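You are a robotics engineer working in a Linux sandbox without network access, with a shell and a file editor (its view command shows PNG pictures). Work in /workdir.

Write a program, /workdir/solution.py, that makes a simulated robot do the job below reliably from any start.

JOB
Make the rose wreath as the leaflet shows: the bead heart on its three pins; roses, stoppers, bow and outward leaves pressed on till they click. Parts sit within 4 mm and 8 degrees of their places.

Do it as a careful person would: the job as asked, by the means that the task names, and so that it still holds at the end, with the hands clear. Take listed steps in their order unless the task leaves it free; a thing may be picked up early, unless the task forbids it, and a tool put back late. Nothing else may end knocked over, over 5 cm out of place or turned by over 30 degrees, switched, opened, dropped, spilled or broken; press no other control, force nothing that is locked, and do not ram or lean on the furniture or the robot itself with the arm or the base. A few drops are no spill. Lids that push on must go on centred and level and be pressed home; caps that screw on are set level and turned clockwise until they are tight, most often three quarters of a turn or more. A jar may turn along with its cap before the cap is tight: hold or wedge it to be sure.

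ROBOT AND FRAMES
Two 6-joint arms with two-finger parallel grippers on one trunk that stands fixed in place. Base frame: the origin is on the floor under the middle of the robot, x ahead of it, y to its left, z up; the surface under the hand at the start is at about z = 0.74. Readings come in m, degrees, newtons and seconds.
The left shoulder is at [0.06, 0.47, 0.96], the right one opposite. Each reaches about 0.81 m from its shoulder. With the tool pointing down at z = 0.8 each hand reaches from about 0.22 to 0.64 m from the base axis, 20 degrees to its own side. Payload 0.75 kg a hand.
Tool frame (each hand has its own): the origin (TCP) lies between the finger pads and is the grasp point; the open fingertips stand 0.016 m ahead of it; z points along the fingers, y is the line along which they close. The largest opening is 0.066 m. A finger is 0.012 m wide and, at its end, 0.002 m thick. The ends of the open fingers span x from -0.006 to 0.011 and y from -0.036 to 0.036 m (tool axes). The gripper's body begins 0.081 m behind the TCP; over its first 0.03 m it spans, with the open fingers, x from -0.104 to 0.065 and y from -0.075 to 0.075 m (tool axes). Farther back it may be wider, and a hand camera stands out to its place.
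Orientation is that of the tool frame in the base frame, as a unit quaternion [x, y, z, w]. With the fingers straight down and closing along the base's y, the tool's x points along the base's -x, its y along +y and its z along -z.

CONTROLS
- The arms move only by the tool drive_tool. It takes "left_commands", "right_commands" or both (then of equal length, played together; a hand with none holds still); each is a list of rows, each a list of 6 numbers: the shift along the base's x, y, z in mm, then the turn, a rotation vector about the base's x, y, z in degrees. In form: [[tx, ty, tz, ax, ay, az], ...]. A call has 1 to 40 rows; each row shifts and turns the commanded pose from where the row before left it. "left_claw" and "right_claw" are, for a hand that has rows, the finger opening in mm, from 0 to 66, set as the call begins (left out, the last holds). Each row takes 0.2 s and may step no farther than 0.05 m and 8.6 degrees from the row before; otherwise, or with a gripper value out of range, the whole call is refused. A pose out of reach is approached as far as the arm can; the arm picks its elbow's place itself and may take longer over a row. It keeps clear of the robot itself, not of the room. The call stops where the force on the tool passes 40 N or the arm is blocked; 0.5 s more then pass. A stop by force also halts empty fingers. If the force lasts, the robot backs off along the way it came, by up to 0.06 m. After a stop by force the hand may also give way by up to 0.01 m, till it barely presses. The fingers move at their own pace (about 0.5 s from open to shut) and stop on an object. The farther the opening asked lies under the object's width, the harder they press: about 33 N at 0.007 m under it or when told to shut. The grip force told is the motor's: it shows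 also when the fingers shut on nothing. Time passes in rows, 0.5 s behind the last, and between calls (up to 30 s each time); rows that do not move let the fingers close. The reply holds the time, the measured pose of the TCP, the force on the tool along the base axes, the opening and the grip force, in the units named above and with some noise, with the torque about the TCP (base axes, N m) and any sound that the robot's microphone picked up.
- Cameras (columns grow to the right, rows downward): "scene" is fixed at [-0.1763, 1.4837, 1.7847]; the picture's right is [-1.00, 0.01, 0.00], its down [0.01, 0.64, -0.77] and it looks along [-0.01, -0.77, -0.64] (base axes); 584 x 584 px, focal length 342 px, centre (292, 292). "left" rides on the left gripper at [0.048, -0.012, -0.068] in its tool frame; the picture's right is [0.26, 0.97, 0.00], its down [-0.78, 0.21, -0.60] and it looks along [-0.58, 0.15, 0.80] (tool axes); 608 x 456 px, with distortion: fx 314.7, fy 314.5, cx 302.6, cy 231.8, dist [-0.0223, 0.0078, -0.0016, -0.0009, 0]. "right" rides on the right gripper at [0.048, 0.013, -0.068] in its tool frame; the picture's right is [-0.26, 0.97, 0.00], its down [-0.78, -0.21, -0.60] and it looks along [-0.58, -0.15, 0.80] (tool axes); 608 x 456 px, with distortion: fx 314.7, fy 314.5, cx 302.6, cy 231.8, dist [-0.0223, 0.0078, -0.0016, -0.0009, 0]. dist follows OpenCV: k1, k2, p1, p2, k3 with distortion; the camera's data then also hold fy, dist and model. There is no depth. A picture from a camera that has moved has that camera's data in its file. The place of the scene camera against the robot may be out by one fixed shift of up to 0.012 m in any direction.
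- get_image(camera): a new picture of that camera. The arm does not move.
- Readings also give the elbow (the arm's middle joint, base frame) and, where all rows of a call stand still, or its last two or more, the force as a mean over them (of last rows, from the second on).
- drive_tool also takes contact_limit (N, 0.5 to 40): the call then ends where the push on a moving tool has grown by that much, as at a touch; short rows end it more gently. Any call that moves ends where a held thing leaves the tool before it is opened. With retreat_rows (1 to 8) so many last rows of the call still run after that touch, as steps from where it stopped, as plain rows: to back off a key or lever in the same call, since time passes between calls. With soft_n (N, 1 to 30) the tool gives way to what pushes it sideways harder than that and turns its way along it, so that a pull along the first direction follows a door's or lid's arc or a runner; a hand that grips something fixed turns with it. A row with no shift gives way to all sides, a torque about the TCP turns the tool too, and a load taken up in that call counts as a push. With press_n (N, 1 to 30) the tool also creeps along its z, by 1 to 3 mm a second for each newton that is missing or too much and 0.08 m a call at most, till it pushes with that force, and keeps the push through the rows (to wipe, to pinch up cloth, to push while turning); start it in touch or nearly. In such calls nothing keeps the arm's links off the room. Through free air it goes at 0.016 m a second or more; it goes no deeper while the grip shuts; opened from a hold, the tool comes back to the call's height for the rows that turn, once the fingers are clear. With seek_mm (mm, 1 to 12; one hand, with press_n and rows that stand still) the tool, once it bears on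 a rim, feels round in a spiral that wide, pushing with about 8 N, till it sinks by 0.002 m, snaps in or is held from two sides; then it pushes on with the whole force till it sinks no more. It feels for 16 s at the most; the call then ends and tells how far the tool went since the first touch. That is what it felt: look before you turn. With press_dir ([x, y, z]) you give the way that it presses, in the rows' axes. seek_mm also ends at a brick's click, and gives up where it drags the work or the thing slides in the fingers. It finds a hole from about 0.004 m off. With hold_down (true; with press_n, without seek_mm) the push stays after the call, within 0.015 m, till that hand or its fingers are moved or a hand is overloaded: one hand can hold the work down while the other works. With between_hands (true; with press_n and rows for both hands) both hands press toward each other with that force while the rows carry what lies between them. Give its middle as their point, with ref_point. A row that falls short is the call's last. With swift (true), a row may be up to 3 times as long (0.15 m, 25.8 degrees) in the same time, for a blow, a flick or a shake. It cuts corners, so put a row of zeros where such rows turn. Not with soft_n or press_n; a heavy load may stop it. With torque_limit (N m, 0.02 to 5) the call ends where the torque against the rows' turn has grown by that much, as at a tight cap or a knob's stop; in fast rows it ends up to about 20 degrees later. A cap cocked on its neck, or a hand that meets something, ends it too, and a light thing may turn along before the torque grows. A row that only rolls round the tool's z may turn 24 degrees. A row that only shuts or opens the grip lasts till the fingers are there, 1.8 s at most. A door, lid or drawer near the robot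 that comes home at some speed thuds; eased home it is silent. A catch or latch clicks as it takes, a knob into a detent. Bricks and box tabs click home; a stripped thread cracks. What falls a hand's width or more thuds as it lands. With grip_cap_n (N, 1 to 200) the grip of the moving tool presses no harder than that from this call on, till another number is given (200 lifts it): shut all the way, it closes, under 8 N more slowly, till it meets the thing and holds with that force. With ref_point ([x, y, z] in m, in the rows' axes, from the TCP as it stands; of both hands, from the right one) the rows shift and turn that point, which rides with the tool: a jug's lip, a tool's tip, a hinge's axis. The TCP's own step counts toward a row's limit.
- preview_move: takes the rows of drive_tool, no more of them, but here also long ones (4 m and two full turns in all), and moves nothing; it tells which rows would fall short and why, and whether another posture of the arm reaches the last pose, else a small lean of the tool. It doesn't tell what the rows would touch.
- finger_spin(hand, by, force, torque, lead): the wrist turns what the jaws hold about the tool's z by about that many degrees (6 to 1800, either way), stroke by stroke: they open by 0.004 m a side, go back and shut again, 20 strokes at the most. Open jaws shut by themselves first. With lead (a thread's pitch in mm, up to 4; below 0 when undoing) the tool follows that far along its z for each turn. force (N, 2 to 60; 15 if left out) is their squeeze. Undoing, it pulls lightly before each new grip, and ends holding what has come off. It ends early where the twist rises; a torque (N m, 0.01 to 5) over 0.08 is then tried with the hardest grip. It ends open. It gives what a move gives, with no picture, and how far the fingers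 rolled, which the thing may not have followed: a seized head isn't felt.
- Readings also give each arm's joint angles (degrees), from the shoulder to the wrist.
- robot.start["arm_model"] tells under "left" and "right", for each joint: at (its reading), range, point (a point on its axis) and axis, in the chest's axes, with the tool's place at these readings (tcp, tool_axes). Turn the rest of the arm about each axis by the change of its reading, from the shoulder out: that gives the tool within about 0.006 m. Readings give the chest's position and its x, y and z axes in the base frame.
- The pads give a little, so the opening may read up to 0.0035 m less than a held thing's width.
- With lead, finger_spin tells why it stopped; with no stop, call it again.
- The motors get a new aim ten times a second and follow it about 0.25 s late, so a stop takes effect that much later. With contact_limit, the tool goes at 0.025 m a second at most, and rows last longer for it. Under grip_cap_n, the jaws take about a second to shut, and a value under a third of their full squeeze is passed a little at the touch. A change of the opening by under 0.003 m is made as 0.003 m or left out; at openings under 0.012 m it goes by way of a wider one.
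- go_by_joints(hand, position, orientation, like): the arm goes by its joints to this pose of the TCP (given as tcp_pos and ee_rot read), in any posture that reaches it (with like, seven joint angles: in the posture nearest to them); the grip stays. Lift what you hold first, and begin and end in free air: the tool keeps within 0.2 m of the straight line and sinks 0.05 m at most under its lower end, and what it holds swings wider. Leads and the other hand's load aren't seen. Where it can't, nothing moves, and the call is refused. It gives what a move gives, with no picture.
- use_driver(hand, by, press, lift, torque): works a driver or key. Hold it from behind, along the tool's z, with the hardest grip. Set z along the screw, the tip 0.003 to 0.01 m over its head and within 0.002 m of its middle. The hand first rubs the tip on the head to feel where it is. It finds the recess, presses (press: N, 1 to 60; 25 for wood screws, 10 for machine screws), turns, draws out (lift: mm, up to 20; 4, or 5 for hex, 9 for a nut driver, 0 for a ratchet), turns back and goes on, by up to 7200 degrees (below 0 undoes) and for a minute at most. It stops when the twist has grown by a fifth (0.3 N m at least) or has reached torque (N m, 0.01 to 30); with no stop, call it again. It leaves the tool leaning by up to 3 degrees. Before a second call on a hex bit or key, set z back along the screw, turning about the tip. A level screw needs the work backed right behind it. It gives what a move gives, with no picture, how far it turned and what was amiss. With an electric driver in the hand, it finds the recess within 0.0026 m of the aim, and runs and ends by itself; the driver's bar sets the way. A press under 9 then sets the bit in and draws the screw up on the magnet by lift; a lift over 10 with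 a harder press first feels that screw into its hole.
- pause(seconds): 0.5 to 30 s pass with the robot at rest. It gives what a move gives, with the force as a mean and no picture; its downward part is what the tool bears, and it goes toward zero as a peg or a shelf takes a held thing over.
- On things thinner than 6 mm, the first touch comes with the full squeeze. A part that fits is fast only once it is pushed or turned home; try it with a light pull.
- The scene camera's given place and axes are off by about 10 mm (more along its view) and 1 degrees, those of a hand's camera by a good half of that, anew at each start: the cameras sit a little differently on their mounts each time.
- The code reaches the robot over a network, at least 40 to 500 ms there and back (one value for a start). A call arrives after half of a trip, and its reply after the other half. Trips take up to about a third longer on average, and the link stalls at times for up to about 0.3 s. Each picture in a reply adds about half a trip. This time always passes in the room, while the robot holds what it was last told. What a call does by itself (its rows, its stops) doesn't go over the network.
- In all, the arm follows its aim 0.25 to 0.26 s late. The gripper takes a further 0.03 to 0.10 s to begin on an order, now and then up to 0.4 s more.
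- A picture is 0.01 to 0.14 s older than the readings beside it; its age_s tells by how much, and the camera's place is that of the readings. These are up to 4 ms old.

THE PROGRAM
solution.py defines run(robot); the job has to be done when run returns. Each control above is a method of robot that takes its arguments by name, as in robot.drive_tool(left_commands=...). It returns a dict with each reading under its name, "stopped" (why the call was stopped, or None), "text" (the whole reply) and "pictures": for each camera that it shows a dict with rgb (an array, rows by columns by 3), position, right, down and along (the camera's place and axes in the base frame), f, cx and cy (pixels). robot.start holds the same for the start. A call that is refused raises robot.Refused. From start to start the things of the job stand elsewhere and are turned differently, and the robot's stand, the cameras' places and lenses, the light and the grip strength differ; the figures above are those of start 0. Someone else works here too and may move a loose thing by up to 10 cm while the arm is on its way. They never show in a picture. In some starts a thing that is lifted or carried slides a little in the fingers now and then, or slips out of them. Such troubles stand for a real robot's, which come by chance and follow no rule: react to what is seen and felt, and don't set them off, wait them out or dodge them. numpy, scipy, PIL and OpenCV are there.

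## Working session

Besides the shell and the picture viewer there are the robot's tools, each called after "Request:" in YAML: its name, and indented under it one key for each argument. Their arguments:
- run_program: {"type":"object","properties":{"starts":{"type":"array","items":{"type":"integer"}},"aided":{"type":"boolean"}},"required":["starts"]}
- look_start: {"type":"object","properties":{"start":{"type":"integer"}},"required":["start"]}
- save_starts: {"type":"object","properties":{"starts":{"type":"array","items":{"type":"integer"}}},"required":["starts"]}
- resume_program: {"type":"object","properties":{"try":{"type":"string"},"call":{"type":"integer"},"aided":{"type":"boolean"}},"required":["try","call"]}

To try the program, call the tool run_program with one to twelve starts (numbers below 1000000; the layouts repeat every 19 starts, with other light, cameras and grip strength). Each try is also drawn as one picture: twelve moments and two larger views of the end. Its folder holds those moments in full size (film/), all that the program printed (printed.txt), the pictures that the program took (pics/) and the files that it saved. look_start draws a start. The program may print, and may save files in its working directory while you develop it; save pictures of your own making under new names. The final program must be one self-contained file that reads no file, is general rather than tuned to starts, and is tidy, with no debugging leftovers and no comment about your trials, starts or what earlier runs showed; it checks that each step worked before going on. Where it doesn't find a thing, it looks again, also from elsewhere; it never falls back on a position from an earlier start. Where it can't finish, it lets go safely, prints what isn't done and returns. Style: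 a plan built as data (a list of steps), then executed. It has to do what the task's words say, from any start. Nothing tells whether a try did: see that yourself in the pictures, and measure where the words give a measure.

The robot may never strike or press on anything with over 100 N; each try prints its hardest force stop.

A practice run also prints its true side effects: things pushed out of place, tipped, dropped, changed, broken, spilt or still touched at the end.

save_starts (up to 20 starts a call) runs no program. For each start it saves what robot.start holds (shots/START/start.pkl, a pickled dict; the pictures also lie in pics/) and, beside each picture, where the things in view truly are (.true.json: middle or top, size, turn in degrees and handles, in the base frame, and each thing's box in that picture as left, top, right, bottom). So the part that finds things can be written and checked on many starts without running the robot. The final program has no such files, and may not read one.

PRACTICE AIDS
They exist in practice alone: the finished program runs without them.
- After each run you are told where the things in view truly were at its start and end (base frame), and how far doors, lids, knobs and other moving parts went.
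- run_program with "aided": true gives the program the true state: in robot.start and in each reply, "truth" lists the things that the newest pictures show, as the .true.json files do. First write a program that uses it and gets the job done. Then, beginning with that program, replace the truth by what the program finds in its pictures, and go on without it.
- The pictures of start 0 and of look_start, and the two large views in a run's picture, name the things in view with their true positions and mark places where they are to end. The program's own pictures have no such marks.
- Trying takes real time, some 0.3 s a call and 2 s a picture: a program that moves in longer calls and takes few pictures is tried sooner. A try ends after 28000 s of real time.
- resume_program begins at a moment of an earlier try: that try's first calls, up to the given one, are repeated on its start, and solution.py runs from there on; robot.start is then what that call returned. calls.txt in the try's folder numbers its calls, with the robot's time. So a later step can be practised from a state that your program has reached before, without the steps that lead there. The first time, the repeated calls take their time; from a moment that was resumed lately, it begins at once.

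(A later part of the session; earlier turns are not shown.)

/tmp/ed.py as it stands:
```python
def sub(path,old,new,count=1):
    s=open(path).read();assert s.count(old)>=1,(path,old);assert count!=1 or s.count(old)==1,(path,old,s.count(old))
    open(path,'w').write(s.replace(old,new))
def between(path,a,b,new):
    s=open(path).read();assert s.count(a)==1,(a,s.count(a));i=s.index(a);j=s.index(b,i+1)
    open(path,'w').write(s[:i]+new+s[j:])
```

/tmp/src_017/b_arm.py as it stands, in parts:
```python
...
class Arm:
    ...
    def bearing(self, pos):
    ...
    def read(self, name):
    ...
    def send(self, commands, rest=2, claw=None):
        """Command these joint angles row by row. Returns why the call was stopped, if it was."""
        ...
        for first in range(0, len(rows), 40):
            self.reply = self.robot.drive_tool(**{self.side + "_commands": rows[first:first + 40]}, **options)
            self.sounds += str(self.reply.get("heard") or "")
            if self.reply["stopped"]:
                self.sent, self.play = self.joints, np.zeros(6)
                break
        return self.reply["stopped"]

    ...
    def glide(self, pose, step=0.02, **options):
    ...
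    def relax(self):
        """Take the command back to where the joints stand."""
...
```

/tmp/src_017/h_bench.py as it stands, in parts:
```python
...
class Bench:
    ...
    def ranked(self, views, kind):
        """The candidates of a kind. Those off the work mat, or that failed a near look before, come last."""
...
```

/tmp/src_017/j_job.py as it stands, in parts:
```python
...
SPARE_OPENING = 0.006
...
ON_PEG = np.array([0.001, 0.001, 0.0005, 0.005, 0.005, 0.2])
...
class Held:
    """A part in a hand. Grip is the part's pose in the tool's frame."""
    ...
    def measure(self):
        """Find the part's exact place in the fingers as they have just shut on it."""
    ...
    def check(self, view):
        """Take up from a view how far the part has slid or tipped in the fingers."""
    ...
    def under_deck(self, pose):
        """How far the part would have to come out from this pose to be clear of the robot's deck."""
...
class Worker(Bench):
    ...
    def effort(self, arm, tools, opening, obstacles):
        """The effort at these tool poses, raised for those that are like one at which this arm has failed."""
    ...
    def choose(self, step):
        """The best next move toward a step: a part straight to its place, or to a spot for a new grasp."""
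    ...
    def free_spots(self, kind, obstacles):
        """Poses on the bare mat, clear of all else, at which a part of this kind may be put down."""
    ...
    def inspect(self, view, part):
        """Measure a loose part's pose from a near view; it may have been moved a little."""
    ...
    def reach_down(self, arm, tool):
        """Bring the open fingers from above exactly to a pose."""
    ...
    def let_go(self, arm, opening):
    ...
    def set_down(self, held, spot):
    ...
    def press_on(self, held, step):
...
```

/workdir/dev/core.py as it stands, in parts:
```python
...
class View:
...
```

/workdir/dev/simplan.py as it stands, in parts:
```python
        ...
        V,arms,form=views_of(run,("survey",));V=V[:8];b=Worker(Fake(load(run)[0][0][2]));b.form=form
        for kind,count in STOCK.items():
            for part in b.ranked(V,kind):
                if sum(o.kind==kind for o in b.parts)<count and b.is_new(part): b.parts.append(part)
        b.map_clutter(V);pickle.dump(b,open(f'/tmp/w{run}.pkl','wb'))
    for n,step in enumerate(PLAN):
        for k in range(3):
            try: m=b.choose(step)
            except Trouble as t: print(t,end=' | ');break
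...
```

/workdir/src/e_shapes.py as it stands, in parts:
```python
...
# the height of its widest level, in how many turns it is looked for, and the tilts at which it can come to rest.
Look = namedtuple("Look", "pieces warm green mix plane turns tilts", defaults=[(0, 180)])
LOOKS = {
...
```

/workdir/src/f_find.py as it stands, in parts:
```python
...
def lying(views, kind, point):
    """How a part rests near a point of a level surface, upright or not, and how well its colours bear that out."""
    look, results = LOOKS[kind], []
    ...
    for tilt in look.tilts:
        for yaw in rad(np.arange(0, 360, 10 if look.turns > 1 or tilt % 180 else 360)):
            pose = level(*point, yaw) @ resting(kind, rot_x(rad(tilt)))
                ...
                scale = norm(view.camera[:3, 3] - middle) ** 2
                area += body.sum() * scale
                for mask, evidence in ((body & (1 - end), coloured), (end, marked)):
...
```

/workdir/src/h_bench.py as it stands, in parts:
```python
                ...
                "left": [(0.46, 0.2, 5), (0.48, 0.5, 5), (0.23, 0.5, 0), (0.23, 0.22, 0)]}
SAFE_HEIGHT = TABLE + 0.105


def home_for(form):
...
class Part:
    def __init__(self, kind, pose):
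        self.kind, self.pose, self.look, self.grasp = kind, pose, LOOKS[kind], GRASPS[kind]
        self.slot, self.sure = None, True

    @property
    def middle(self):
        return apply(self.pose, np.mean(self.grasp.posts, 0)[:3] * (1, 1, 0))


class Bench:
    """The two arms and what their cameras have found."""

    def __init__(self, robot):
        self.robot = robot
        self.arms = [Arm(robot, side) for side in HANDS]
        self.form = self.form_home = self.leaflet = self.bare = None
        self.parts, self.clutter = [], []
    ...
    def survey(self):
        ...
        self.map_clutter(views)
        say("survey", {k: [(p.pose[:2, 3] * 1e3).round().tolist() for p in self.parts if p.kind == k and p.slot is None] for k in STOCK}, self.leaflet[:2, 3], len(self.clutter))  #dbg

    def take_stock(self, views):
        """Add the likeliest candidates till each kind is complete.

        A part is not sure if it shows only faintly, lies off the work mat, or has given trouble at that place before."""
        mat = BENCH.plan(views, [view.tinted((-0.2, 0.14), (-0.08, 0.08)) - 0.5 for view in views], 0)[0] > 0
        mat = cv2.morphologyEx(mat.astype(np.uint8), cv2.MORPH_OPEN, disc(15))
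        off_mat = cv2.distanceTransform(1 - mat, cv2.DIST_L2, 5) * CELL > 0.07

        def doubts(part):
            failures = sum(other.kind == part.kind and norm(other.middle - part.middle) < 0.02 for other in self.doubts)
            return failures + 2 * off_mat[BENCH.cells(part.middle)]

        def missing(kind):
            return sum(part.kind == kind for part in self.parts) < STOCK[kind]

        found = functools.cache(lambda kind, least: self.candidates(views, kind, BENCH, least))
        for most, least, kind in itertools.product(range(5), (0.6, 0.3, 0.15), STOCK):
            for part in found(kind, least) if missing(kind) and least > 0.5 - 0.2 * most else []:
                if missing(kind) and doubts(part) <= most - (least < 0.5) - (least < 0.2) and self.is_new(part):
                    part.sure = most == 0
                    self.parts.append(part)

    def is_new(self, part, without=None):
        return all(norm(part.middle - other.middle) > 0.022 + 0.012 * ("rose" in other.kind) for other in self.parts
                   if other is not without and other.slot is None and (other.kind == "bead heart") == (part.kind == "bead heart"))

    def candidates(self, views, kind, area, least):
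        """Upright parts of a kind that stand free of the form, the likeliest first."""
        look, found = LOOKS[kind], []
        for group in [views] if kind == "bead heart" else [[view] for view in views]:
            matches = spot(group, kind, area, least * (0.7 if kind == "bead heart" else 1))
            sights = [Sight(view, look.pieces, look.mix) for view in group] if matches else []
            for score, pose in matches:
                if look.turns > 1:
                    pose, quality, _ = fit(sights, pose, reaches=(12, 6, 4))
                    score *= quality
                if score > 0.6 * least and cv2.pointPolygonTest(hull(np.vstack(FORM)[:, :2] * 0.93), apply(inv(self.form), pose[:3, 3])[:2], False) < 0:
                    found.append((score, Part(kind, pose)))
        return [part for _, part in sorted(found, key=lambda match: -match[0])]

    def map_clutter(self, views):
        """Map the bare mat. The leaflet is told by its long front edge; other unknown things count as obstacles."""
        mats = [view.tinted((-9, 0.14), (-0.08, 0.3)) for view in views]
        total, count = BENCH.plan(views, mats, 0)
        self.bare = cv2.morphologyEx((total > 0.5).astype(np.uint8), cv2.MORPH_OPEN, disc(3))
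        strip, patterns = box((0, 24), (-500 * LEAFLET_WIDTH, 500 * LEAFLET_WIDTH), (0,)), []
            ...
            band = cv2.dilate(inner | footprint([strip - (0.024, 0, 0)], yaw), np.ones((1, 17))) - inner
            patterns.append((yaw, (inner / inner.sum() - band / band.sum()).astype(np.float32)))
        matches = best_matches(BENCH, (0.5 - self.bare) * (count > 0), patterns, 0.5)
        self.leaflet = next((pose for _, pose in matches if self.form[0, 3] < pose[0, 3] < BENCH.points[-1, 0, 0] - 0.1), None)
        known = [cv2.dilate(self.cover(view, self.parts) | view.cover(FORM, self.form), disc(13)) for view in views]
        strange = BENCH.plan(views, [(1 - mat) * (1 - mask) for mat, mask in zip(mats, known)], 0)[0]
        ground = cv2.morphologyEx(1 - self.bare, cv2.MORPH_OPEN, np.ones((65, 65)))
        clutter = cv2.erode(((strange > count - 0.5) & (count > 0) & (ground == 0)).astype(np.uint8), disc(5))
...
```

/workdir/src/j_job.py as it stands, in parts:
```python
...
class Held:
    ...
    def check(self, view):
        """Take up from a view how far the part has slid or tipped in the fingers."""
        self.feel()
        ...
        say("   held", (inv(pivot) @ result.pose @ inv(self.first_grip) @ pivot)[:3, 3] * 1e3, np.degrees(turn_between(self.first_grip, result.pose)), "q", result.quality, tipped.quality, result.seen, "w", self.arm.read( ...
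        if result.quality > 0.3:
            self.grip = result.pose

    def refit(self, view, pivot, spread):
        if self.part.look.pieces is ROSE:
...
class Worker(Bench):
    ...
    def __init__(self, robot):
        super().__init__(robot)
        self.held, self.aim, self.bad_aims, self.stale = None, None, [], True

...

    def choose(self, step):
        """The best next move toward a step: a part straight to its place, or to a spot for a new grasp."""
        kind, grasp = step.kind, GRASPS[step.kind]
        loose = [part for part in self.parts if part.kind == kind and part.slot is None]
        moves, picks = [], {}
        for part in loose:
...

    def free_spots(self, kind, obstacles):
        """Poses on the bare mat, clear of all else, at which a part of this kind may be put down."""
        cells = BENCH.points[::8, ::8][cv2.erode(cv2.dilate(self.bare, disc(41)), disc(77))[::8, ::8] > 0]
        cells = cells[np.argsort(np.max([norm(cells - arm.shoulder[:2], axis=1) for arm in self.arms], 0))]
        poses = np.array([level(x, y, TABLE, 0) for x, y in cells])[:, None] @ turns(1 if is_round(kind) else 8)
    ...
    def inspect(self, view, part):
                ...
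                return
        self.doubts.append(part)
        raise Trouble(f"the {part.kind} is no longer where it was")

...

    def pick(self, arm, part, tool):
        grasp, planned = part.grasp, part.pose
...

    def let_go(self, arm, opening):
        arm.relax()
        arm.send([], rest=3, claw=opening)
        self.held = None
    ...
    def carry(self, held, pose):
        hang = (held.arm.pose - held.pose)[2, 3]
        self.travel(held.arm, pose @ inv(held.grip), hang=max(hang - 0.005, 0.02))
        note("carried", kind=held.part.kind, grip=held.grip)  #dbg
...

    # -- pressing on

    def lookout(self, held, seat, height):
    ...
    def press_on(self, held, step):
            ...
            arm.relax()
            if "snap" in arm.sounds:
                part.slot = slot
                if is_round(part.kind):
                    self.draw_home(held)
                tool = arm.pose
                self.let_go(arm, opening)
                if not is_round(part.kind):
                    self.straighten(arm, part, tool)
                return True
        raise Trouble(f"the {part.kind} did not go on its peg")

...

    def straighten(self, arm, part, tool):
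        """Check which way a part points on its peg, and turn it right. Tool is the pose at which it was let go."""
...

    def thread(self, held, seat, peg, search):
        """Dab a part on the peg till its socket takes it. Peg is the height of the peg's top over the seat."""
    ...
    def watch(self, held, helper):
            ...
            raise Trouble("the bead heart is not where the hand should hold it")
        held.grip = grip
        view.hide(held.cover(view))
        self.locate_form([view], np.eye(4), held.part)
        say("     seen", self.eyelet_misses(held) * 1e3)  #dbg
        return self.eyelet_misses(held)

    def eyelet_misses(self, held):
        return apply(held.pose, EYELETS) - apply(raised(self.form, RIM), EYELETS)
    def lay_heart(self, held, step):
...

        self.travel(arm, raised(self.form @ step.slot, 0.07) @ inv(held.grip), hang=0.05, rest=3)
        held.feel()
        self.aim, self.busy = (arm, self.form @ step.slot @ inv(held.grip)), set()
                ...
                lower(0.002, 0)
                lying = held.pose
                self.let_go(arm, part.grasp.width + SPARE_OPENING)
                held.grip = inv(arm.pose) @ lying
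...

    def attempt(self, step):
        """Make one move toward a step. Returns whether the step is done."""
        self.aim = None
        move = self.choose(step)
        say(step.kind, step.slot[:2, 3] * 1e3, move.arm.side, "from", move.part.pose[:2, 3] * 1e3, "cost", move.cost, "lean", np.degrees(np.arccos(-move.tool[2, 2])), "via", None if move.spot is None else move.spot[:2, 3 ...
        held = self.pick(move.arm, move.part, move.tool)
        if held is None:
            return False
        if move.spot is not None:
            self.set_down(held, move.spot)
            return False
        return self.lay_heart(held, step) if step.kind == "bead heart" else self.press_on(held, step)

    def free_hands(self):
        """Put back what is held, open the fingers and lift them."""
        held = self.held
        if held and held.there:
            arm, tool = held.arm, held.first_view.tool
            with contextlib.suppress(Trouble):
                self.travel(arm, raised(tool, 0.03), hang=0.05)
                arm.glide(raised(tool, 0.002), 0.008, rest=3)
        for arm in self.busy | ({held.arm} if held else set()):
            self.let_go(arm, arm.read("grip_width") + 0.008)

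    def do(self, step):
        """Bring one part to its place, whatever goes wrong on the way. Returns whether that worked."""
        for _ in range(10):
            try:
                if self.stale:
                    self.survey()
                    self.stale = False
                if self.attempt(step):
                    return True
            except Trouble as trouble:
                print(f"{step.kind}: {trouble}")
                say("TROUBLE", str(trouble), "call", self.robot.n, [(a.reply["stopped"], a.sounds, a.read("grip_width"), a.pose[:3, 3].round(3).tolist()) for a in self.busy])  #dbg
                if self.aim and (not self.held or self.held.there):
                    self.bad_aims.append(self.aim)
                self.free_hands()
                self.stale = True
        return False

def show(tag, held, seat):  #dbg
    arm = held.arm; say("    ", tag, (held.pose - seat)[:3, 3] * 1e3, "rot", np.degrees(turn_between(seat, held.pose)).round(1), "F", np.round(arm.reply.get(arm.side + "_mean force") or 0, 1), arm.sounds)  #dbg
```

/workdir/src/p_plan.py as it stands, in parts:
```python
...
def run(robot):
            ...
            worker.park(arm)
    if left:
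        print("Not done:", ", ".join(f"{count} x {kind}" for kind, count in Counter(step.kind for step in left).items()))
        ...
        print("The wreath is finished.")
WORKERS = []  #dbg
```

```bash
cd /workdir && python3 - <<'E'
import sys;sys.path.insert(0,'/tmp')
from ed import *
H='src/h_bench.py'
between(H,'    def take_stock(self, views):','    def is_new(','''    def take_stock(self, views):
        """Add the likeliest candidates till each kind is complete.

        A part is not sure if it is a mere stray, lies off the work mat, or has given trouble at that place before."""
        mat = BENCH.plan(views, [view.tinted((-0.2, 0.14), (-0.08, 0.08)) - 0.5 for view in views], 0)[0] > 0
        mat = cv2.morphologyEx(mat.astype(np.uint8), cv2.MORPH_OPEN, disc(15))
        off_mat = cv2.distanceTransform(1 - mat, cv2.DIST_L2, 5) * CELL > 0.07

        def doubts(part):
            failures = sum(other.kind == part.kind and norm(other.middle - part.middle) < 0.02 for other in self.doubts)
            return failures + (not part.sure) + 2 * off_mat[BENCH.cells(part.middle)]

        found = {kind: self.candidates(views, kind, BENCH, 0.6) for kind in STOCK}
        for second_round, (kind, count) in itertools.product((False, True), STOCK.items()):
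            if second_round and self.count(kind) < count and is_round(kind):
                found[kind] += self.strays(views, kind)
            for part in sorted(found[kind], key=doubts):
                if self.count(kind) < count and (second_round or not doubts(part)) and self.is_new(part):
                    part.sure = not second_round
                    self.parts.append(part)

    def count(self, kind):
        return sum(part.kind == kind for part in self.parts)

    def unknown(self, view):
        """Mask of the pixels that show neither the mat, nor the form, nor a listed part."""
        known = cv2.dilate(self.cover(view, self.parts) | view.cover(FORM, self.form), disc(13))
        return (1 - view.tinted(*MAT_TINTS)) * (1 - known)

    def strays(self, views, kind):
        """Unlisted things on the mat with a kind's size and some of its colour: they may be parts that have tipped over."""
        look, masks = LOOKS[kind], [self.unknown(view) for view in views]
        total, count = BENCH.plan(views, [mask - 0.5 for mask in masks], look.plane / 1.4)
        coloured = BENCH.plan(views, [mask * view.tinted(look.warm, look.green) for mask, view in zip(masks, views)], look.plane / 1.4)[0]
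        share = blur(coloured / np.maximum(count, 1), 0.3 * GRASPS[kind].width / CELL)
        matches = [(score * min(share[BENCH.cells(pose[:3, 3])], 0.3), pose)
                   for score, pose in best_matches(BENCH, total / np.maximum(count, 1), stencils(kind), 0.3)]
        say("   strays", kind, [(np.round(s, 3), (p[:2, 3] * 1e3).round().tolist()) for s, p in sorted(matches, key=lambda match: -match[0])[:5]])  #dbg
        return [Part(kind, pose, False) for score, pose in sorted(matches, key=lambda match: -match[0]) if score > 0.03]

''')
sub(H,'''    def __init__(self, kind, pose):
        self.kind, self.pose, self.look, self.grasp = kind, pose, LOOKS[kind], GRASPS[kind]
        self.slot, self.sure = None, True
''','''    """A part of the wreath. Slot is its pose on the form once it is there; if it is not sure, it may have tipped over."""

    def __init__(self, kind, pose, sure=True):
        self.kind, self.pose, self.sure, self.slot = kind, pose, sure, None
        self.look, self.grasp = LOOKS[kind], GRASPS[kind]
''')
sub(H,'''        mats = [view.tinted((-9, 0.14), (-0.08, 0.3)) for view in views]
        total, count = BENCH.plan(views, mats, 0)
''','''        total, count = BENCH.plan(views, [view.tinted(*MAT_TINTS) for view in views], 0)
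''')
sub(H,'''        known = [cv2.dilate(self.cover(view, self.parts) | view.cover(FORM, self.form), disc(13)) for view in views]
        strange = BENCH.plan(views, [(1 - mat) * (1 - mask) for mat, mask in zip(mats, known)], 0)[0]
''','''        strange = BENCH.plan(views, [self.unknown(view) for view in views], 0)[0]
''')
sub(H,'SAFE_HEIGHT = TABLE + 0.105\n','SAFE_HEIGHT = TABLE + 0.105\nMAT_TINTS = (-9, 0.14), (-0.08, 0.3)\n')
E
python3 dev/build.py && cat > /tmp/t.py <<'E'
import sys;sys.path.insert(0,'dev')
from lg import *
import time
run='017_start8'
V,arms,form=views_of(run,("survey",));b=Worker(Fake(load(run)[0][0][2]));b.form=form
for k in(0,1,2,3):
    vs=V[8*k:8*k+8];b.parts=[]
    if k:
        for st in PLAN[:3+(k>1)]: p=Part(st.kind,np.eye(4));p.slot=st.slot;b.parts.append(p)
    b.find_form(vs) if setattr(b,'form_home',form) is None else 0
    for v in vs: v.hide(b.cover(v,b.placed))
    t=time.time();b.take_stock(vs);print(k,[(p.kind,(p.pose[:2,3]*1e3).round()) for p in b.parts if not p.sure],time.time()-t)
for run in('017_start11','017_start12','017_start14','017_start16','017_start19'):
    V,arms,form=views_of(run,("survey",));b=Worker(Fake(load(run)[0][0][2]));b.form=form;b.take_stock(V[:8]);print(run,len(b.parts),[p.kind for p in b.parts if not p.sure])
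    for kind in('cream rose','red rose','stopper'): b.strays(V[:8],kind)
G=pickle.load(open('/tmp/tipped.pkl','rb'))
for i,(run,key,vs) in enumerate(G):
    if is_round(key[0]) and i not in(4,5,6,10,11):
        b.parts=[];b.form=shifted(form,(0,2,0));print(i,(apply(vs[0].note['pose'],(0,0,0.02))[:2]*1e3).round(),end='');b.strays(vs,key[0])
E
python3 /tmp/t.py | sed 's/np.float64//g;s/np.float32//g' | cut -c1-190
```

```text
   form [0.09, -0.47] -0.88 q 0.9 882
0 [] 8.894002199172974
   form [1.79, 1.46] -0.13 q 0.89 696
   strays cream rose [((0.27), [404.0, -284.0]), ((0.14), [638.0, -522.0]), ((0.137), [712.0, -528.0]), ((0.136), [782.0, -548.0]), ((0.131), [724.0, 432.0])]
1 [('cream rose', array([ 404., -284.]))] 9.441646337509155
   form [-2.18, -1.35] -0.36 q 0.9 907
   strays cream rose [((0.264), [406.0, -284.0]), ((0.135), [650.0, -508.0]), ((0.134), [712.0, 374.0]), ((0.133), [790.0, 402.0]), ((0.131), [646.0, 386.0])]
2 [('cream rose', array([ 406., -284.]))] 10.054350852966309
   form [-0.07, -0.01] -0.41 q 0.89 788
   strays cream rose [((0.266), [406.0, -284.0]), ((0.141), [642.0, -516.0]), ((0.135), [712.0, 374.0]), ((0.134), [724.0, 432.0]), ((0.131), [790.0, 404.0])]
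3 [('cream rose', array([ 406., -284.]))] 10.10859727859497
017_start11 20 []
   strays cream rose [((0.14), [734.0, -510.0]), ((0.134), [782.0, 426.0]), ((0.132), [808.0, -292.0]), ((0.132), [656.0, -554.0]), ((0.13), [706.0, 396.0])]
   strays red rose [((0.176), [344.0, -532.0]), ((0.156), [356.0, -552.0]), ((0.104), [544.0, -618.0]), ((0.0), [832.0, -70.0]), ((0.0), [478.0, -534.0])]
   strays stopper [((0.204), [550.0, -608.0]), ((0.162), [330.0, -526.0]), ((0.141), [354.0, -578.0]), ((0.132), [358.0, -518.0]), ((0.123), [386.0, -570.0])]
017_start12 20 []
   strays cream rose [((0.143), [642.0, -508.0]), ((0.137), [780.0, 416.0]), ((0.135), [632.0, 410.0]), ((0.134), [714.0, 440.0]), ((0.133), [704.0, 384.0])]
   strays red rose [((0.192), [344.0, -554.0]), ((0.189), [334.0, -536.0]), ((0.092), [530.0, -620.0]), ((0.0), [832.0, -76.0]), ((0.0), [466.0, -538.0])]
   strays stopper [((0.218), [538.0, -610.0]), ((0.162), [318.0, -528.0]), ((0.159), [372.0, -572.0]), ((0.146), [340.0, -580.0]), ((0.137), [346.0, -522.0])]
017_start14 20 []
   strays cream rose [((0.139), [782.0, 416.0]), ((0.138), [714.0, 444.0]), ((0.133), [644.0, -506.0]), ((0.132), [788.0, -534.0]), ((0.129), [704.0, 384.0])]
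   strays red rose [((0.191), [344.0, -554.0]), ((0.19), [334.0, -536.0]), ((0.092), [528.0, -620.0]), ((0.0), [466.0, -538.0]), ((0.0), [782.0, 416.0])]
   strays stopper [((0.217), [538.0, -610.0]), ((0.163), [318.0, -528.0]), ((0.159), [372.0, -572.0]), ((0.145), [340.0, -580.0]), ((0.133), [346.0, -522.0])]
017_start16 20 []
   strays cream rose [((0.142), [588.0, -572.0]), ((0.141), [672.0, -596.0]), ((0.135), [738.0, -358.0]), ((0.135), [610.0, -544.0]), ((0.133), [582.0, 364.0])]
   strays red rose [((0.212), [284.0, -588.0]), ((0.0), [404.0, -576.0]), ((0.0), [588.0, -572.0]), ((0.0), [672.0, -596.0]), ((0.0), [738.0, -358.0])]
   strays stopper [((0.163), [266.0, -578.0]), ((0.148), [292.0, -572.0]), ((0.122), [310.0, -612.0]), ((0.105), [274.0, -610.0]), ((0.0), [402.0, -562.0])]
017_start19 20 []
   strays cream rose [((0.188), [458.0, -548.0]), ((0.14), [714.0, -420.0]), ((0.138), [646.0, 490.0]), ((0.138), [640.0, -418.0]), ((0.138), [694.0, -482.0])]
   strays red rose [((0.178), [340.0, -446.0]), ((0.139), [544.0, -528.0]), ((0.002), [814.0, 360.0]), ((0.0), [616.0, -582.0]), ((0.0), [328.0, -546.0])]
   strays stopper [((0.217), [566.0, -562.0]), ((0.188), [374.0, -492.0]), ((0.182), [534.0, -516.0]), ((0.152), [318.0, -430.0]), ((0.121), [346.0, -422.0])]
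0 [ 334. -246.]   strays red rose [((0.257), [386.0, -380.0]), ((0.223), [330.0, -254.0]), ((0.0), [256.0, -230.0]), ((0.0), [350.0, -162.0]), ((0.0), [448.0, -222.0])]
1 [ 556. -122.]   strays pink rose [((0.259), [642.0, -172.0]), ((0.21), [556.0, -122.0]), ((0.209), [608.0, -280.0]), ((0.133), [444.0, -218.0]), ((0.001), [534.0, -184.0])]
2 [261. -66.]   strays cream rose [((0.193), [256.0, -106.0]), ((0.116), [270.0, 64.0]), ((0.004), [350.0, -166.0]), ((0.001), [274.0, -40.0]), ((0.0), [262.0, -18.0])]
3 [ 280. -172.]   strays pink rose [((0.213), [266.0, -162.0]), ((0.026), [278.0, -42.0]), ((0.02), [254.0, -104.0]), ((0.017), [300.0, 30.0]), ((0.008), [330.0, -252.0])]
7 [ 314. -123.]   strays pink rose [((0.201), [334.0, -128.0]), ((0.198), [254.0, -248.0]), ((0.092), [532.0, -224.0]), ((0.052), [284.0, -62.0]), ((0.009), [170.0, -58.0])]
8 [279. 244.]   strays cream rose [((0.24), [314.0, 274.0]), ((0.105), [462.0, 210.0]), ((0.104), [302.0, 122.0]), ((0.078), [302.0, 340.0]), ((0.023), [378.0, 312.0])]
9 [ 344. -220.]   strays red rose [((0.222), [438.0, -272.0]), ((0.219), [318.0, -206.0]), ((0.0), [254.0, -156.0]), ((0.0), [340.0, -134.0]), ((0.0), [252.0, -242.0])]
14 [252. 167.]   strays stopper [((0.237), [252.0, 168.0]), ((0.0), [244.0, -12.0]), ((0.0), [248.0, -44.0]), ((0.0), [342.0, 206.0]), ((0.0), [306.0, 214.0])]
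15 [264. 212.]   strays stopper [((0.239), [284.0, 182.0]), ((0.182), [220.0, 148.0]), ((0.0), [306.0, 214.0]), ((0.0), [356.0, 308.0]), ((0.0), [270.0, 310.0])]
16 [246. -95.]   strays stopper [((0.039), [270.0, 4.0]), ((0.001), [278.0, -64.0]), ((0.0), [282.0, -28.0]), ((0.0), [244.0, -18.0]), ((0.0), [386.0, -208.0])]
```

```bash
cd /workdir && cat > /tmp/t.py <<'E'
import sys;sys.path.insert(0,'dev')
from lg import *
ims=[]
for run in('017_start19','017_start12'):
    V,arms,form=views_of(run,("survey",));V=V[:8]
    ch=[BENCH.plan(V,[v.rgb[...,c].copy() for v in V],0.0) for c in range(3)]
    im=np.dstack([t/np.maximum(n,1) for t,n in ch]);ims.append(gam(im[::-1,::-1],0.8))
grid(ims,1,scale=1.3)
E
python3 /tmp/t.py
```

```text
(no output)
```

View /workdir/view/a.png

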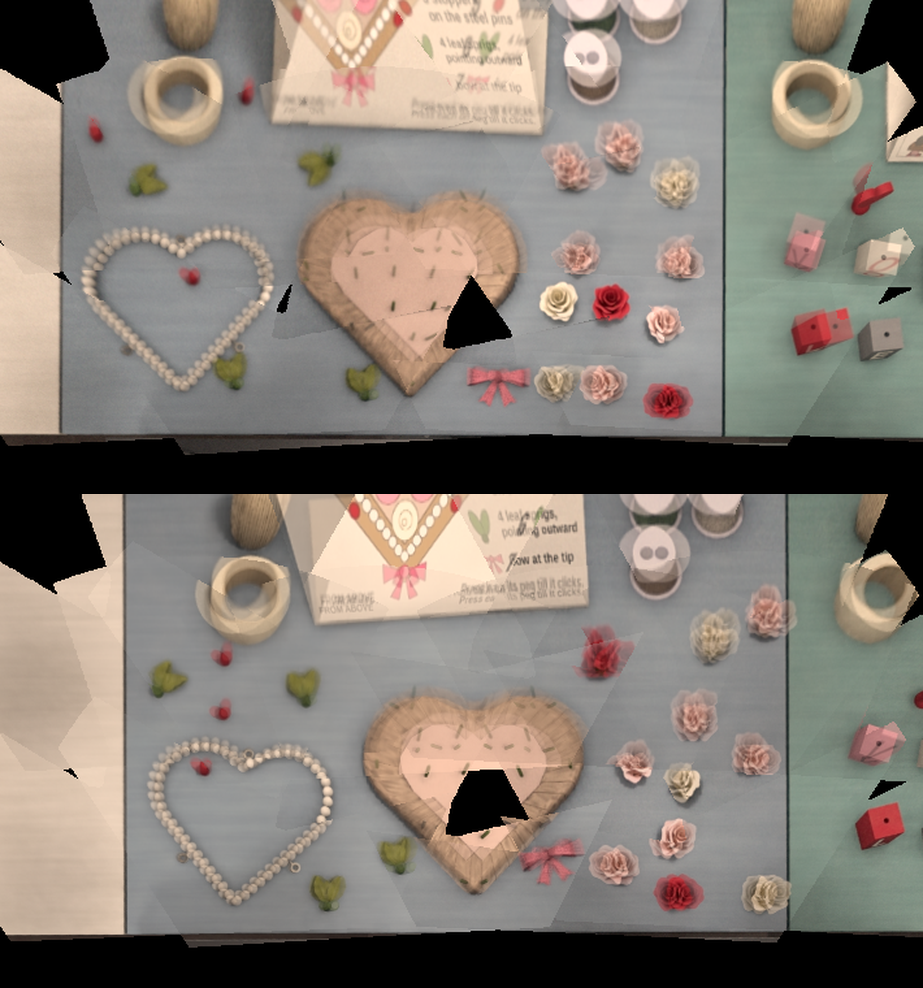

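```bash
cd /workdir && python3 - <<'E'
import sys;sys.path.insert(0,'/tmp')
from ed import *
H='src/h_bench.py';J='src/j_job.py';F='src/f_find.py'
between(H,'    def take_stock(self, views):','    def count(self','''    def take_stock(self, views):
        """Add the likeliest candidates till each kind is complete.

        Last come those that lie off the work mat or have given trouble at that place before, and mere strays."""
        mat = BENCH.plan(views, [view.tinted((-0.2, 0.14), (-0.08, 0.08)) - 0.5 for view in views], 0)[0] > 0
        mat = cv2.morphologyEx(mat.astype(np.uint8), cv2.MORPH_OPEN, disc(15))
        away = cv2.distanceTransform(1 - mat, cv2.DIST_L2, 5) * CELL

        def off_mat(part):
            return away[BENCH.cells(part.middle)] > 0.07

        def doubt(part):
            failures = sum(other.kind == part.kind and norm(other.middle - part.middle) < 0.02 for other in self.doubts)
            return failures + (not part.sure) + 2 * off_mat(part)

        found = {kind: self.candidates(views, kind, BENCH, 0.6) for kind in STOCK}
        for doubtful, (kind, count) in itertools.product((False, True), STOCK.items()):
            if doubtful and self.count(kind) < count and is_round(kind):
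                found[kind] += [part for part in self.strays(views, kind) if not off_mat(part)]
            for part in sorted(found[kind], key=doubt):
                if self.count(kind) < count and (doubtful or not doubt(part)) and self.is_new(part):
                    part.sure = not doubtful or not is_round(kind) or off_mat(part)
                    self.parts.append(part)

''')
sub(H,'stencils(kind), 0.3)]','stencils(kind), 0.5)]')
sub(H,"(p.pose[:2, 3] * 1e3).round().tolist() for p in self.parts if p.kind == k and p.slot is None] for k in STOCK}","(p.pose[:2, 3] * 1e3).round().astype(int).tolist() + ['?'] * (not p.sure) for p in self.parts if p.kind == k and p.slot is None] for k in STOCK}")
sub(H,"self.leaflet[:2, 3], len(self.clutter))  #dbg","None if self.leaflet is None else self.leaflet[:2, 3], len(self.clutter))  #dbg")
sub(F,'area += body.sum() * scale','area += (body & (1 - view.hidden)).sum() * scale')
sub(F,'''rad(np.arange(0, 360, 10 if look.turns > 1 or tilt % 180 else 360))''','''rad(np.arange(0, 360, 8 if tilt % 180 else 360))''')
sub(F,'"""How a part rests near','"""How a round part rests near')
sub('src/e_shapes.py','defaults=[(0, 180)])','defaults=[(0,)])')
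sub('src/b_arm.py','''            self.reply = self.robot.drive_tool(**{self.side + "_commands": rows[first:first + 40]}, **options)
''','''            try:
                self.reply = self.robot.drive_tool(**{self.side + "_commands": rows[first:first + 40]}, **options)
            except self.robot.Refused as refusal:
                self.sent = self.joints
                raise Trouble(f"a move was refused: {refusal}") from refusal
''')
# Held
sub(J,'''    @property
    def there(self):''','''    @property
    def hang(self):
        """How far the part reaches below the tool."""
        return self.arm.pose[2, 3] - apply(self.pose, np.vstack(self.pieces + MOUTH))[:, 2].min()

    @property
    def tilt(self):
        """How far the part has turned in the fingers since they shut."""
        return norm(turn_between(self.first_grip, self.grip))

    @property
    def there(self):''')
sub(J,'''        """Take up from a view how far the part has slid or tipped in the fingers."""''','''        """Take up from a view how far the part has slid or tipped in the fingers. Returns how well the view agrees."""''')
sub(J,'''        if result.quality > 0.3:
            self.grip = result.pose
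''','''        if result.quality > 0.3:
            self.grip = result.pose
        return result.quality
''')
sub(J,'self.held, self.aim, self.bad_aims, self.stale = None, None, [], True','self.part = self.held = self.aim = None\n        self.bad_aims, self.flaws, self.stale = [], [], True')
sub(J,'''    def choose(self, step):
        """The best next move toward a step: a part straight to its place, or to a spot for a new grasp."""
        kind, grasp = step.kind, GRASPS[step.kind]
        loose = [part for part in self.parts if part.kind == kind and part.slot is None]
''','''    def choose(self, step, loose):
        """The best next move toward a step: one of these parts straight to its place, or to a spot for a new grasp."""
        kind, grasp = step.kind, GRASPS[step.kind]
''')
sub(J,'''        self.doubts.append(part)
        raise Trouble(f"the {part.kind} is no longer where it was")''','''        raise Trouble(f"the {part.kind} is no longer where it was")''')
between(J,'    def pick(self, arm, part, tool):','    def let_go(','''    def take(self, arm, part, tool):
        """Bring the open fingers down to this pose and shut them on a part."""
        self.aim = arm, tool
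        if not self.reach_down(arm, tool):
            raise Trouble(f"the fingers did not get down to the {part.kind}")
        arm.send([], rest=4, claw=0)
        note("shut", kind=part.kind, pose=part.pose)  #dbg
        view = arm.look()
        if not 0.5 * part.grasp.width < arm.read("grip_width") < part.grasp.width + 0.003:
            raise Trouble(f"the fingers did not close on the {part.kind}")
        across = view.tool[:3, 1] * (1, 1, 0)
        part.pose = shifted(part.pose, across * (across @ (apply(view.tool, PINCH) - apply(tool, PINCH))))
        self.held = Held(arm, part, view)
        return self.held

    def pick(self, arm, part, tool):
        """Take an upright part. Returns None if it stands so far from where it was that the plan has to be made anew."""
        planned = part.pose
        self.travel(arm, hover(tool), claw=part.grasp.opening)
        note("hover", kind=part.kind, pose=part.pose)  #dbg
        self.inspect(arm.look(), part)
        if norm((part.pose - planned)[:2, 3]) > 0.012:
            return None
        tool = shifted(tool, (part.pose - planned)[:3, 3]) if is_round(part.kind) else part.pose @ inv(planned) @ tool
        held = self.take(arm, part, tool)
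        held.measure()
        if held.under_deck(held.pose):
            arm.glide(shifted(arm.pose, (held.under_deck(held.pose) + 0.003, 0, 0.01)), 0.005)
        return held

''')
sub(J,'''        hang = (held.arm.pose - held.pose)[2, 3]
        self.travel(held.arm, pose @ inv(held.grip), hang=max(hang - 0.005, 0.02))''','''        self.travel(held.arm, pose @ inv(held.grip), hang=max(held.hang - 0.005, 0.02))''')
sub(J,'''    # -- pressing on
''','''    # -- parts that have tipped over

    def examine(self, part):
        """Look at a doubtful part from three sides, and return the pose in which it rests."""
        point, views = part.middle, []
        arm = min(self.arms, key=lambda arm: norm(point - arm.shoulder))
        for turn, lean in ((0, 0), (70, 20), (-70, 20), (130, 10), (-130, 10)):
            if len(views) < 3 and point[0] - (0.08 + 0.002 * lean) * np.cos(arm.bearing(point) + rad(turn)) > DECK_EDGE:
                note("examine", kind=part.kind, point=point)  #dbg
                views += filter(None, [self.view_from(arm, point + (0, 0, 0.015), turn, lean, 0.2)])
        for view in views:
            view.hide(self.cover(view, self.others(part)))
        pose, score = lying(views, part.kind, point)
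        say("EXAMINE", part.kind, point[:2] * 1e3, len(views), "tilt", np.degrees(np.arccos(pose[2, 2])), "score", score, "call", self.robot.n)  #dbg
        if score < 0.35:
            raise Trouble(f"what was taken for a {part.kind} is none")
        part.pose = level(*apply(pose, (0, 0, 0.8 * part.grasp.height))[:2], TABLE, 0)
        self.clutter = [post for post in self.clutter if norm(part.middle[:2] - post[:2]) > 0.045]
        return pose

    def righting(self, part, pose):
        """The best way to turn a part from this pose toward upright: the arm, where it takes it and where it lets go."""
        tilt, axis = np.arccos(pose[2, 2]), np.arctan2(pose[1, 0], pose[0, 0])
        point = np.maximum(apply(pose, (0, 0, part.grasp.height)), (-np.inf, -np.inf, TABLE + 0.0115))
        ways = inv(pose) @ [pinching(point, axis + rad(side), rad(lean)) for side in (90, -90) for lean in range(-54, 55, 6)]
        obstacles, options = self.obstacles(part), []
        spots = self.free_spots(part.kind, obstacles, DECK_EDGE + 0.09)[::3]
        ends = (spots[:, None] @ turns(12) @ resting(part.kind, rot_x(max(tilt - rad(100), 0)))).reshape(-1, 4, 4)
        takes, puts = pose @ turns(24 if tilt > rad(170) else 1)[:, None] @ ways, ends[:, None] @ ways
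        for arm in self.arms if len(spots) else []:
            take, put = (self.effort(arm, tools, part.grasp.opening, obstacles) for tools in (takes, puts))
            costs = take.min(0) + put.min(0)
            way = costs.argmin()
            options.append((costs[way], arm, takes[take[:, way].argmin(), way], puts[put[:, way].argmin(), way]))
        cost, *best = min(options, key=lambda option: option[0], default=[np.inf])
        say("   righting", cost, [np.degrees(np.arccos(-m[2, 2])).round() for m in best[1:]], [(m[:2, 3] * 1e3).round().tolist() for m in best[1:]])  #dbg
        if not np.isfinite(cost):
            raise Trouble(f"the {part.kind} has tipped over where no hand can right it")
        return best

    def stand_up(self, part):
        """Make sure that a part stands upright, or turn it that way. From upside down that takes two turns."""
        pose = self.examine(part)
        part.sure = pose[2, 2] > 0.99
        if not part.sure:
            arm, take, put = self.righting(part, pose)
            self.travel(arm, hover(take), claw=part.grasp.opening)
            self.take(arm, part, take)
            self.travel(arm, raised(put, 0.04), hang=0.05)
            arm.glide(raised(put, 0.012), 0.01)
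            arm.glide(raised(put, 0.002), 0.005, rest=3)
            part.pose = level(*apply(arm.pose, PINCH)[:2], TABLE, 0)
            self.let_go(arm, part.grasp.opening)

    # -- pressing on
''')
sub(J,'def free_spots(self, kind, obstacles):','def free_spots(self, kind, obstacles, front=DECK_EDGE):')
sub(J,'''        cells = cells[np.argsort(''','''        cells = cells[cells[:, 0] > front]
        cells = cells[np.argsort(''')
between(J,'''            if "snap" in arm.sounds:
                part.slot = slot''','''        raise Trouble(f"the {part.kind} did not go on its peg")''','''            if "snap" in arm.sounds:
                part.slot = slot
                if is_round(part.kind):
                    self.draw_home(held)
                self.let_go(arm, opening)
                if not is_round(part.kind):
                    self.check_direction(arm, part)
                return
''')
between(J,'    def straighten(self','    def thread(self','''    def check_direction(self, arm, part):
        """See which way a part points on its peg. Once it has clicked it no longer turns, so a flaw is only noted."""
        arm.send([], claw=0.066)
        note("left", kind=part.kind, slot=part.slot)  #dbg
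        view = arm.look()
        self.locate_form([view], part.slot)
        seat = self.place_of(part)
        result = fit([Sight(view, part.look.pieces, part.look.mix, self.cover(view, self.others(part)))], seat, ON_PEG)
        turn = np.degrees(abs(yaw_of(inv(result.pose) @ seat)))
        say("   points", turn, (result.pose - seat)[:3, 3] * 1e3, "q", result.quality, result.seen)  #dbg
        if turn > 8 and result.quality > 0.45:
            self.flaws.append(f"a {part.kind} points {turn:.0f} degrees off")

''')
sub(J,'''        held.grip = grip
        view.hide(held.cover(view))
        self.locate_form([view], np.eye(4), held.part)
''','''        held.grip = grip
        if held.tilt > rad(7):
            raise Trouble("the bead heart tips in the fingers")
        view.hide(held.cover(view))
        if not self.locate_form([view], np.eye(4), held.part):
            raise Trouble("the form is no longer where it was")
''')
sub(J,'''        self.travel(arm, raised(self.form @ step.slot, 0.07) @ inv(held.grip), hang=0.05, rest=3)
''','''        arm.glide(raised(arm.pose, 0.06), 0.012, rest=3)
        note("lifted", grip=held.grip)  #dbg
        if held.check(arm.look()) < 0.45 or held.tilt > rad(4):
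            raise Trouble("the bead heart tips in the fingers")
        self.travel(arm, raised(self.form @ step.slot, 0.07) @ inv(held.grip), hang=held.hang + 0.03, rest=3)
''')
between(J,'''                lying = held.pose
''','''            arm.relax()
        raise Trouble("the bead heart did not''','''                part.pose, part.slot = held.pose, step.slot
                self.let_go(arm, part.grasp.width + SPARE_OPENING)
                held.grip = inv(arm.pose) @ part.pose
                misses = self.watch(held, helper)
                if norm(misses[:, :2], axis=1).max() > 0.004 or misses[:, 2].max() > 0.006:
                    part.pose, part.slot = held.pose, None
                return
''')
between(J,'    def attempt(self, step):','def show(tag','''    def attempt(self, step):
        """Make one move toward a step."""
        loose = [part for part in self.parts if part.kind == step.kind and part.slot is None]
        if loose and not any(part.sure for part in loose):
            self.part = loose[0]
            self.stand_up(self.part)
            return
        move = self.choose(step, [part for part in loose if part.sure])
        say(step.kind, step.slot[:2, 3] * 1e3, move.arm.side, "from", move.part.pose[:2, 3] * 1e3, "cost", move.cost, "lean", np.degrees(np.arccos(-move.tool[2, 2])), "via", None if move.spot is None else move.spot[:2, 3] * 1e3, "call", self.robot.n)  #dbg
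        self.part = move.part
        held = self.pick(move.arm, move.part, move.tool)
        if held is None:
            return
        if move.spot is not None:
            self.set_down(held, move.spot)
        elif step.kind == "bead heart":
            self.lay_heart(held, step)
        else:
            self.press_on(held, step)

    def free_hands(self):
        """Put back what is held, open the fingers and lift them."""
        held = self.held
        if held and held.there:
            arm, tool = held.arm, held.first_view.tool
            with contextlib.suppress(Trouble):
                self.travel(arm, raised(tool, 0.03), hang=held.hang + 0.03)
                arm.glide(raised(tool, 0.002), 0.008, rest=3)
        for arm in self.busy | ({held.arm} if held else set()):
            self.let_go(arm, arm.read("grip_width") + 0.008)

    def do(self, step):
        """Bring one part to its place, whatever goes wrong on the way. Returns whether that worked."""
        for _ in range(14):
            self.part = self.aim = None
            try:
                if self.stale:
                    self.survey()
                    self.stale = False
                self.attempt(step)
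            except (Trouble, ValueError, cv2.error) as trouble:
                print(f"{step.kind}: {trouble}")
                if not isinstance(trouble, Trouble): import traceback; say(traceback.format_exc())  #dbg
                say("TROUBLE", str(trouble), "call", self.robot.n, [(a.reply["stopped"], a.sounds, a.read("grip_width"), a.pose[:3, 3].round(3).tolist()) for a in self.busy])  #dbg
                if self.aim and (not self.held or self.held.there):
                    self.bad_aims.append(self.aim)
                self.doubts += filter(None, [self.part])
                self.free_hands()
                self.stale = True
            if any(norm((part.slot - step.slot)[:3, 3]) < 0.001 for part in self.placed):
                return True
        return False


''')
between('src/p_plan.py','    if left:','WORKERS = []','''    undone = [f"{count} x {kind}" for kind, count in Counter(step.kind for step in left).items()] + worker.flaws
    print("Not done: " + ", ".join(undone) if undone else "The wreath is finished.")
''')
sub('dev/simplan.py','''        for kind,count in STOCK.items():
            for part in b.ranked(V,kind):
                if sum(o.kind==kind for o in b.parts)<count and b.is_new(part): b.parts.append(part)
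''','        b.take_stock(V)\n')
sub('dev/simplan.py','m=b.choose(step)','m=b.choose(step,[p for p in b.parts if p.kind==step.kind and p.slot is None])')
E
python3 dev/build.py && cd dev && time python3 simplan.py 017_start11 017_start13 017_start16 017_start2 017_start19 | cut -c1-420
```

```text
pink[-19.  28.]r c6.0 l0 via[228.  36.] | pink[27. 80.]r c5.1 l0 via[228.  36.] | pink[78. 91.]r c5.1 l0 via[228.  36.] | bead[0. 0.]l c8.9 l7  | [-24.25 -79.45   9.8 ] -40.10215540035139
stop[123.   0.]l c4.0 l16  | stop[-46.  85.]l c0.4 l0  | stop[-46. -85.]l c1.1 l8  | leaf[141.  98.]l c0.2 l0  | leaf[141. -98.]l c7.3 l27  | leaf[ 39. 150.]l c0.6 l8  | leaf[  39. -150.]l c6.5 l16 via[ 276. -108.] | leaf[  39. -150.]r c0.0 l0  | bow[-126.    0.]l c6.3 l0  | 

pink[27. 80.]r c5.1 l0 via[228.   4.] | pink[78. 91.]r c5.1 l0 via[228.   4.] | bead[0. 0.]l c8.8 l7  | [-24.25  79.45   9.8 ] 45.142843209097194
stop[123.   0.]l c4.0 l16  | stop[-46.  85.]l c0.4 l0  | stop[-46. -85.]l c0.3 l8  | leaf[141.  98.]l c0.1 l0  | leaf[141. -98.]l c8.2 l27  | leaf[ 39. 150.]l c0.1 l0  | leaf[  39. -150.]l c5.2 l8 via[292. -44.] | leaf[  39. -150.]r c0.0 l0  | bow[-126.    0.]r c6.6 l0  | 

pink[78. 91.]r c7.4 l22 via[228. 116.] | bead[0. 0.]l c10.1 l0  | [-24.25  79.45   9.8 ] 45.414785217363985
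stop[123.   0.]l c4.2 l16  | stop[-46.  85.]l c0.4 l0  | stop[-46. -85.]l c0.5 l8  | leaf[141.  98.]l c0.1 l0  | leaf[141. -98.]l c10.1 l22 via[ 276. -156.] | leaf[141. -98.]r c0.3 l0  | leaf[ 39. 150.]l c0.1 l0  | leaf[  39. -150.]l c10.1 l37 via[ 276. -188.] | leaf[  39. -150.]r c0.0 l0  | bow[-126.    0.]r c6.7 l8  | 

pink[27. 80.]r c5.6 l0 via[324. -92.] | pink[78. 91.]r c6.4 l16 via[324. -92.] | bead[0. 0.]l c8.7 l7  | [-24.25 -79.45   9.8 ] -40.342225064197365
stop[123.   0.]l c4.1 l8  | stop[-46.  85.]l c0.4 l0  | stop[-46. -85.]l c16.2 l27 via[324. -92.] | stop[-46. -85.]r c0.4 l0  | leaf[141.  98.]l c0.1 l0  | leaf[141. -98.]l c3.3 l22  | leaf[ 39. 150.]l c0.1 l0  | leaf[  39. -150.]l c7.5 l22 via[ 324. -124.] | leaf[  39. -150.]r c0.0 l0  | bow[-126.    0.]r c6.4 l0  | 

pink[-19.  28.]r c6.0 l0 via[228. -28.] | pink[27. 80.]r c5.1 l0 via[228. -28.] | pink[ 78. -91.]r c5.7 l16 via[324. -12.] | pink[78. 91.]r c5.9 l22 via[324. -12.] | bead[0. 0.]l c8.4 l7  | [-24.25  79.45   9.8 ] 45.45214816517048
stop[123.   0.]l c4.0 l8  | stop[-46.  85.]l c1.3 l10  | stop[-46. -85.]l c10.7 l32  | leaf[141.  98.]l c0.1 l0  | leaf[141. -98.]l c5.8 l8  | leaf[ 39. 150.]l c0.1 l0  | leaf[  39. -150.]l c1.6 l0  | bow[-126.    0.]l c6.3 l0  | 

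real	1m41.989s
user	1m39.155s
sys	0m2.714s
```

```bash
cd /workdir && cat > /tmp/t.py <<'E'
import sys;sys.path.insert(0,'dev')
from lg import *
b=pickle.load(open('/tmp/w017_start13.pkl','rb'));b.parts=[Part(p.kind,p.pose) for p in b.parts]
for st in PLAN[:11]:
    p=[p for p in b.parts if p.kind==st.kind and p.slot is None][0];p.slot=st.slot
h=[p for p in b.parts if p.kind=='bead heart'][0];ob=b.obstacles(h);arm=b.arms[0];st=PLAN[11]
ways,costs=holds('bead heart')
pk=effort(arm,h.pose@ways,0.03,ob);pl=effort(arm,b.form@st.slot@ways,0.021,ob)
g1=ob.clearance(h.pose@ways,hand_points('left',0.03));g2=ob.clearance(b.form@st.slot@ways,hand_points('left',0.021))
for i in np.argsort(pk+pl+costs)[:14]:
    w=ways[i];print((apply(w,PINCH)*1e3).round(),'z',w[:3,2].round(2),'pick',pk[i].round(1),round(g1[i]*1e3,1),'place',pl[i].round(1),round(g2[i]*1e3,1),'own',costs[i].round(1))
E
python3 /tmp/t.py
```

```text
[-24.  79.  10.] z [ 0.08 -0.09 -0.99] pick 3.4 2.6 place 4.1 1.3 own 1.2
[-24. -79.  10.] z [ 0.08  0.09 -0.99] pick 3.1 2.6 place 4.6 1.2 own 1.2
[-24.  79.  10.] z [ 0.  0. -1.] pick 0.0 9.0 place 9.0 -1.9 own 0.7
[-24. -79.  10.] z [ 0. -0. -1.] pick 0.0 9.0 place 9.1 -1.9 own 0.7
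[-24.  79.  10.] z [ 0.08 -0.09 -0.99] pick 3.9 2.6 place 5.5 0.2 own 1.2
[-24.  79.  10.] z [-0.13 -0.12 -0.98] pick 0.4 6.4 place 10.6 -2.5 own 1.2
[-24.  79.  10.] z [-0. -0. -1.] pick 0.0 9.0 place 11.9 -3.4 own 0.7
[-24. -79.  10.] z [-0.  0. -1.] pick 0.2 9.0 place 12.7 -3.4 own 0.7
[-35. -69.  10.] z [ 0.08  0.09 -0.99] pick 3.2 2.6 place 10.1 -2.4 own 0.5
[-35.  69.  10.] z [-0.13 -0.12 -0.98] pick 0.4 6.4 place 13.2 -3.8 own 0.5
[-35.  69.  10.] z [ 0.08 -0.09 -0.99] pick 3.6 2.6 place 10.0 -2.4 own 0.5
[-35. -69.  10.] z [-0.13  0.12 -0.98] pick 0.3 6.4 place 13.8 -3.8 own 0.5
[-35.  69.  10.] z [-0.04 -0.21 -0.98] pick 6.5 0.2 place 7.7 -0.8 own 1.0
[-24.  79.  10.] z [-0.08  0.09 -0.99] pick 2.8 2.6 place 11.1 -3.0 own 1.2
```

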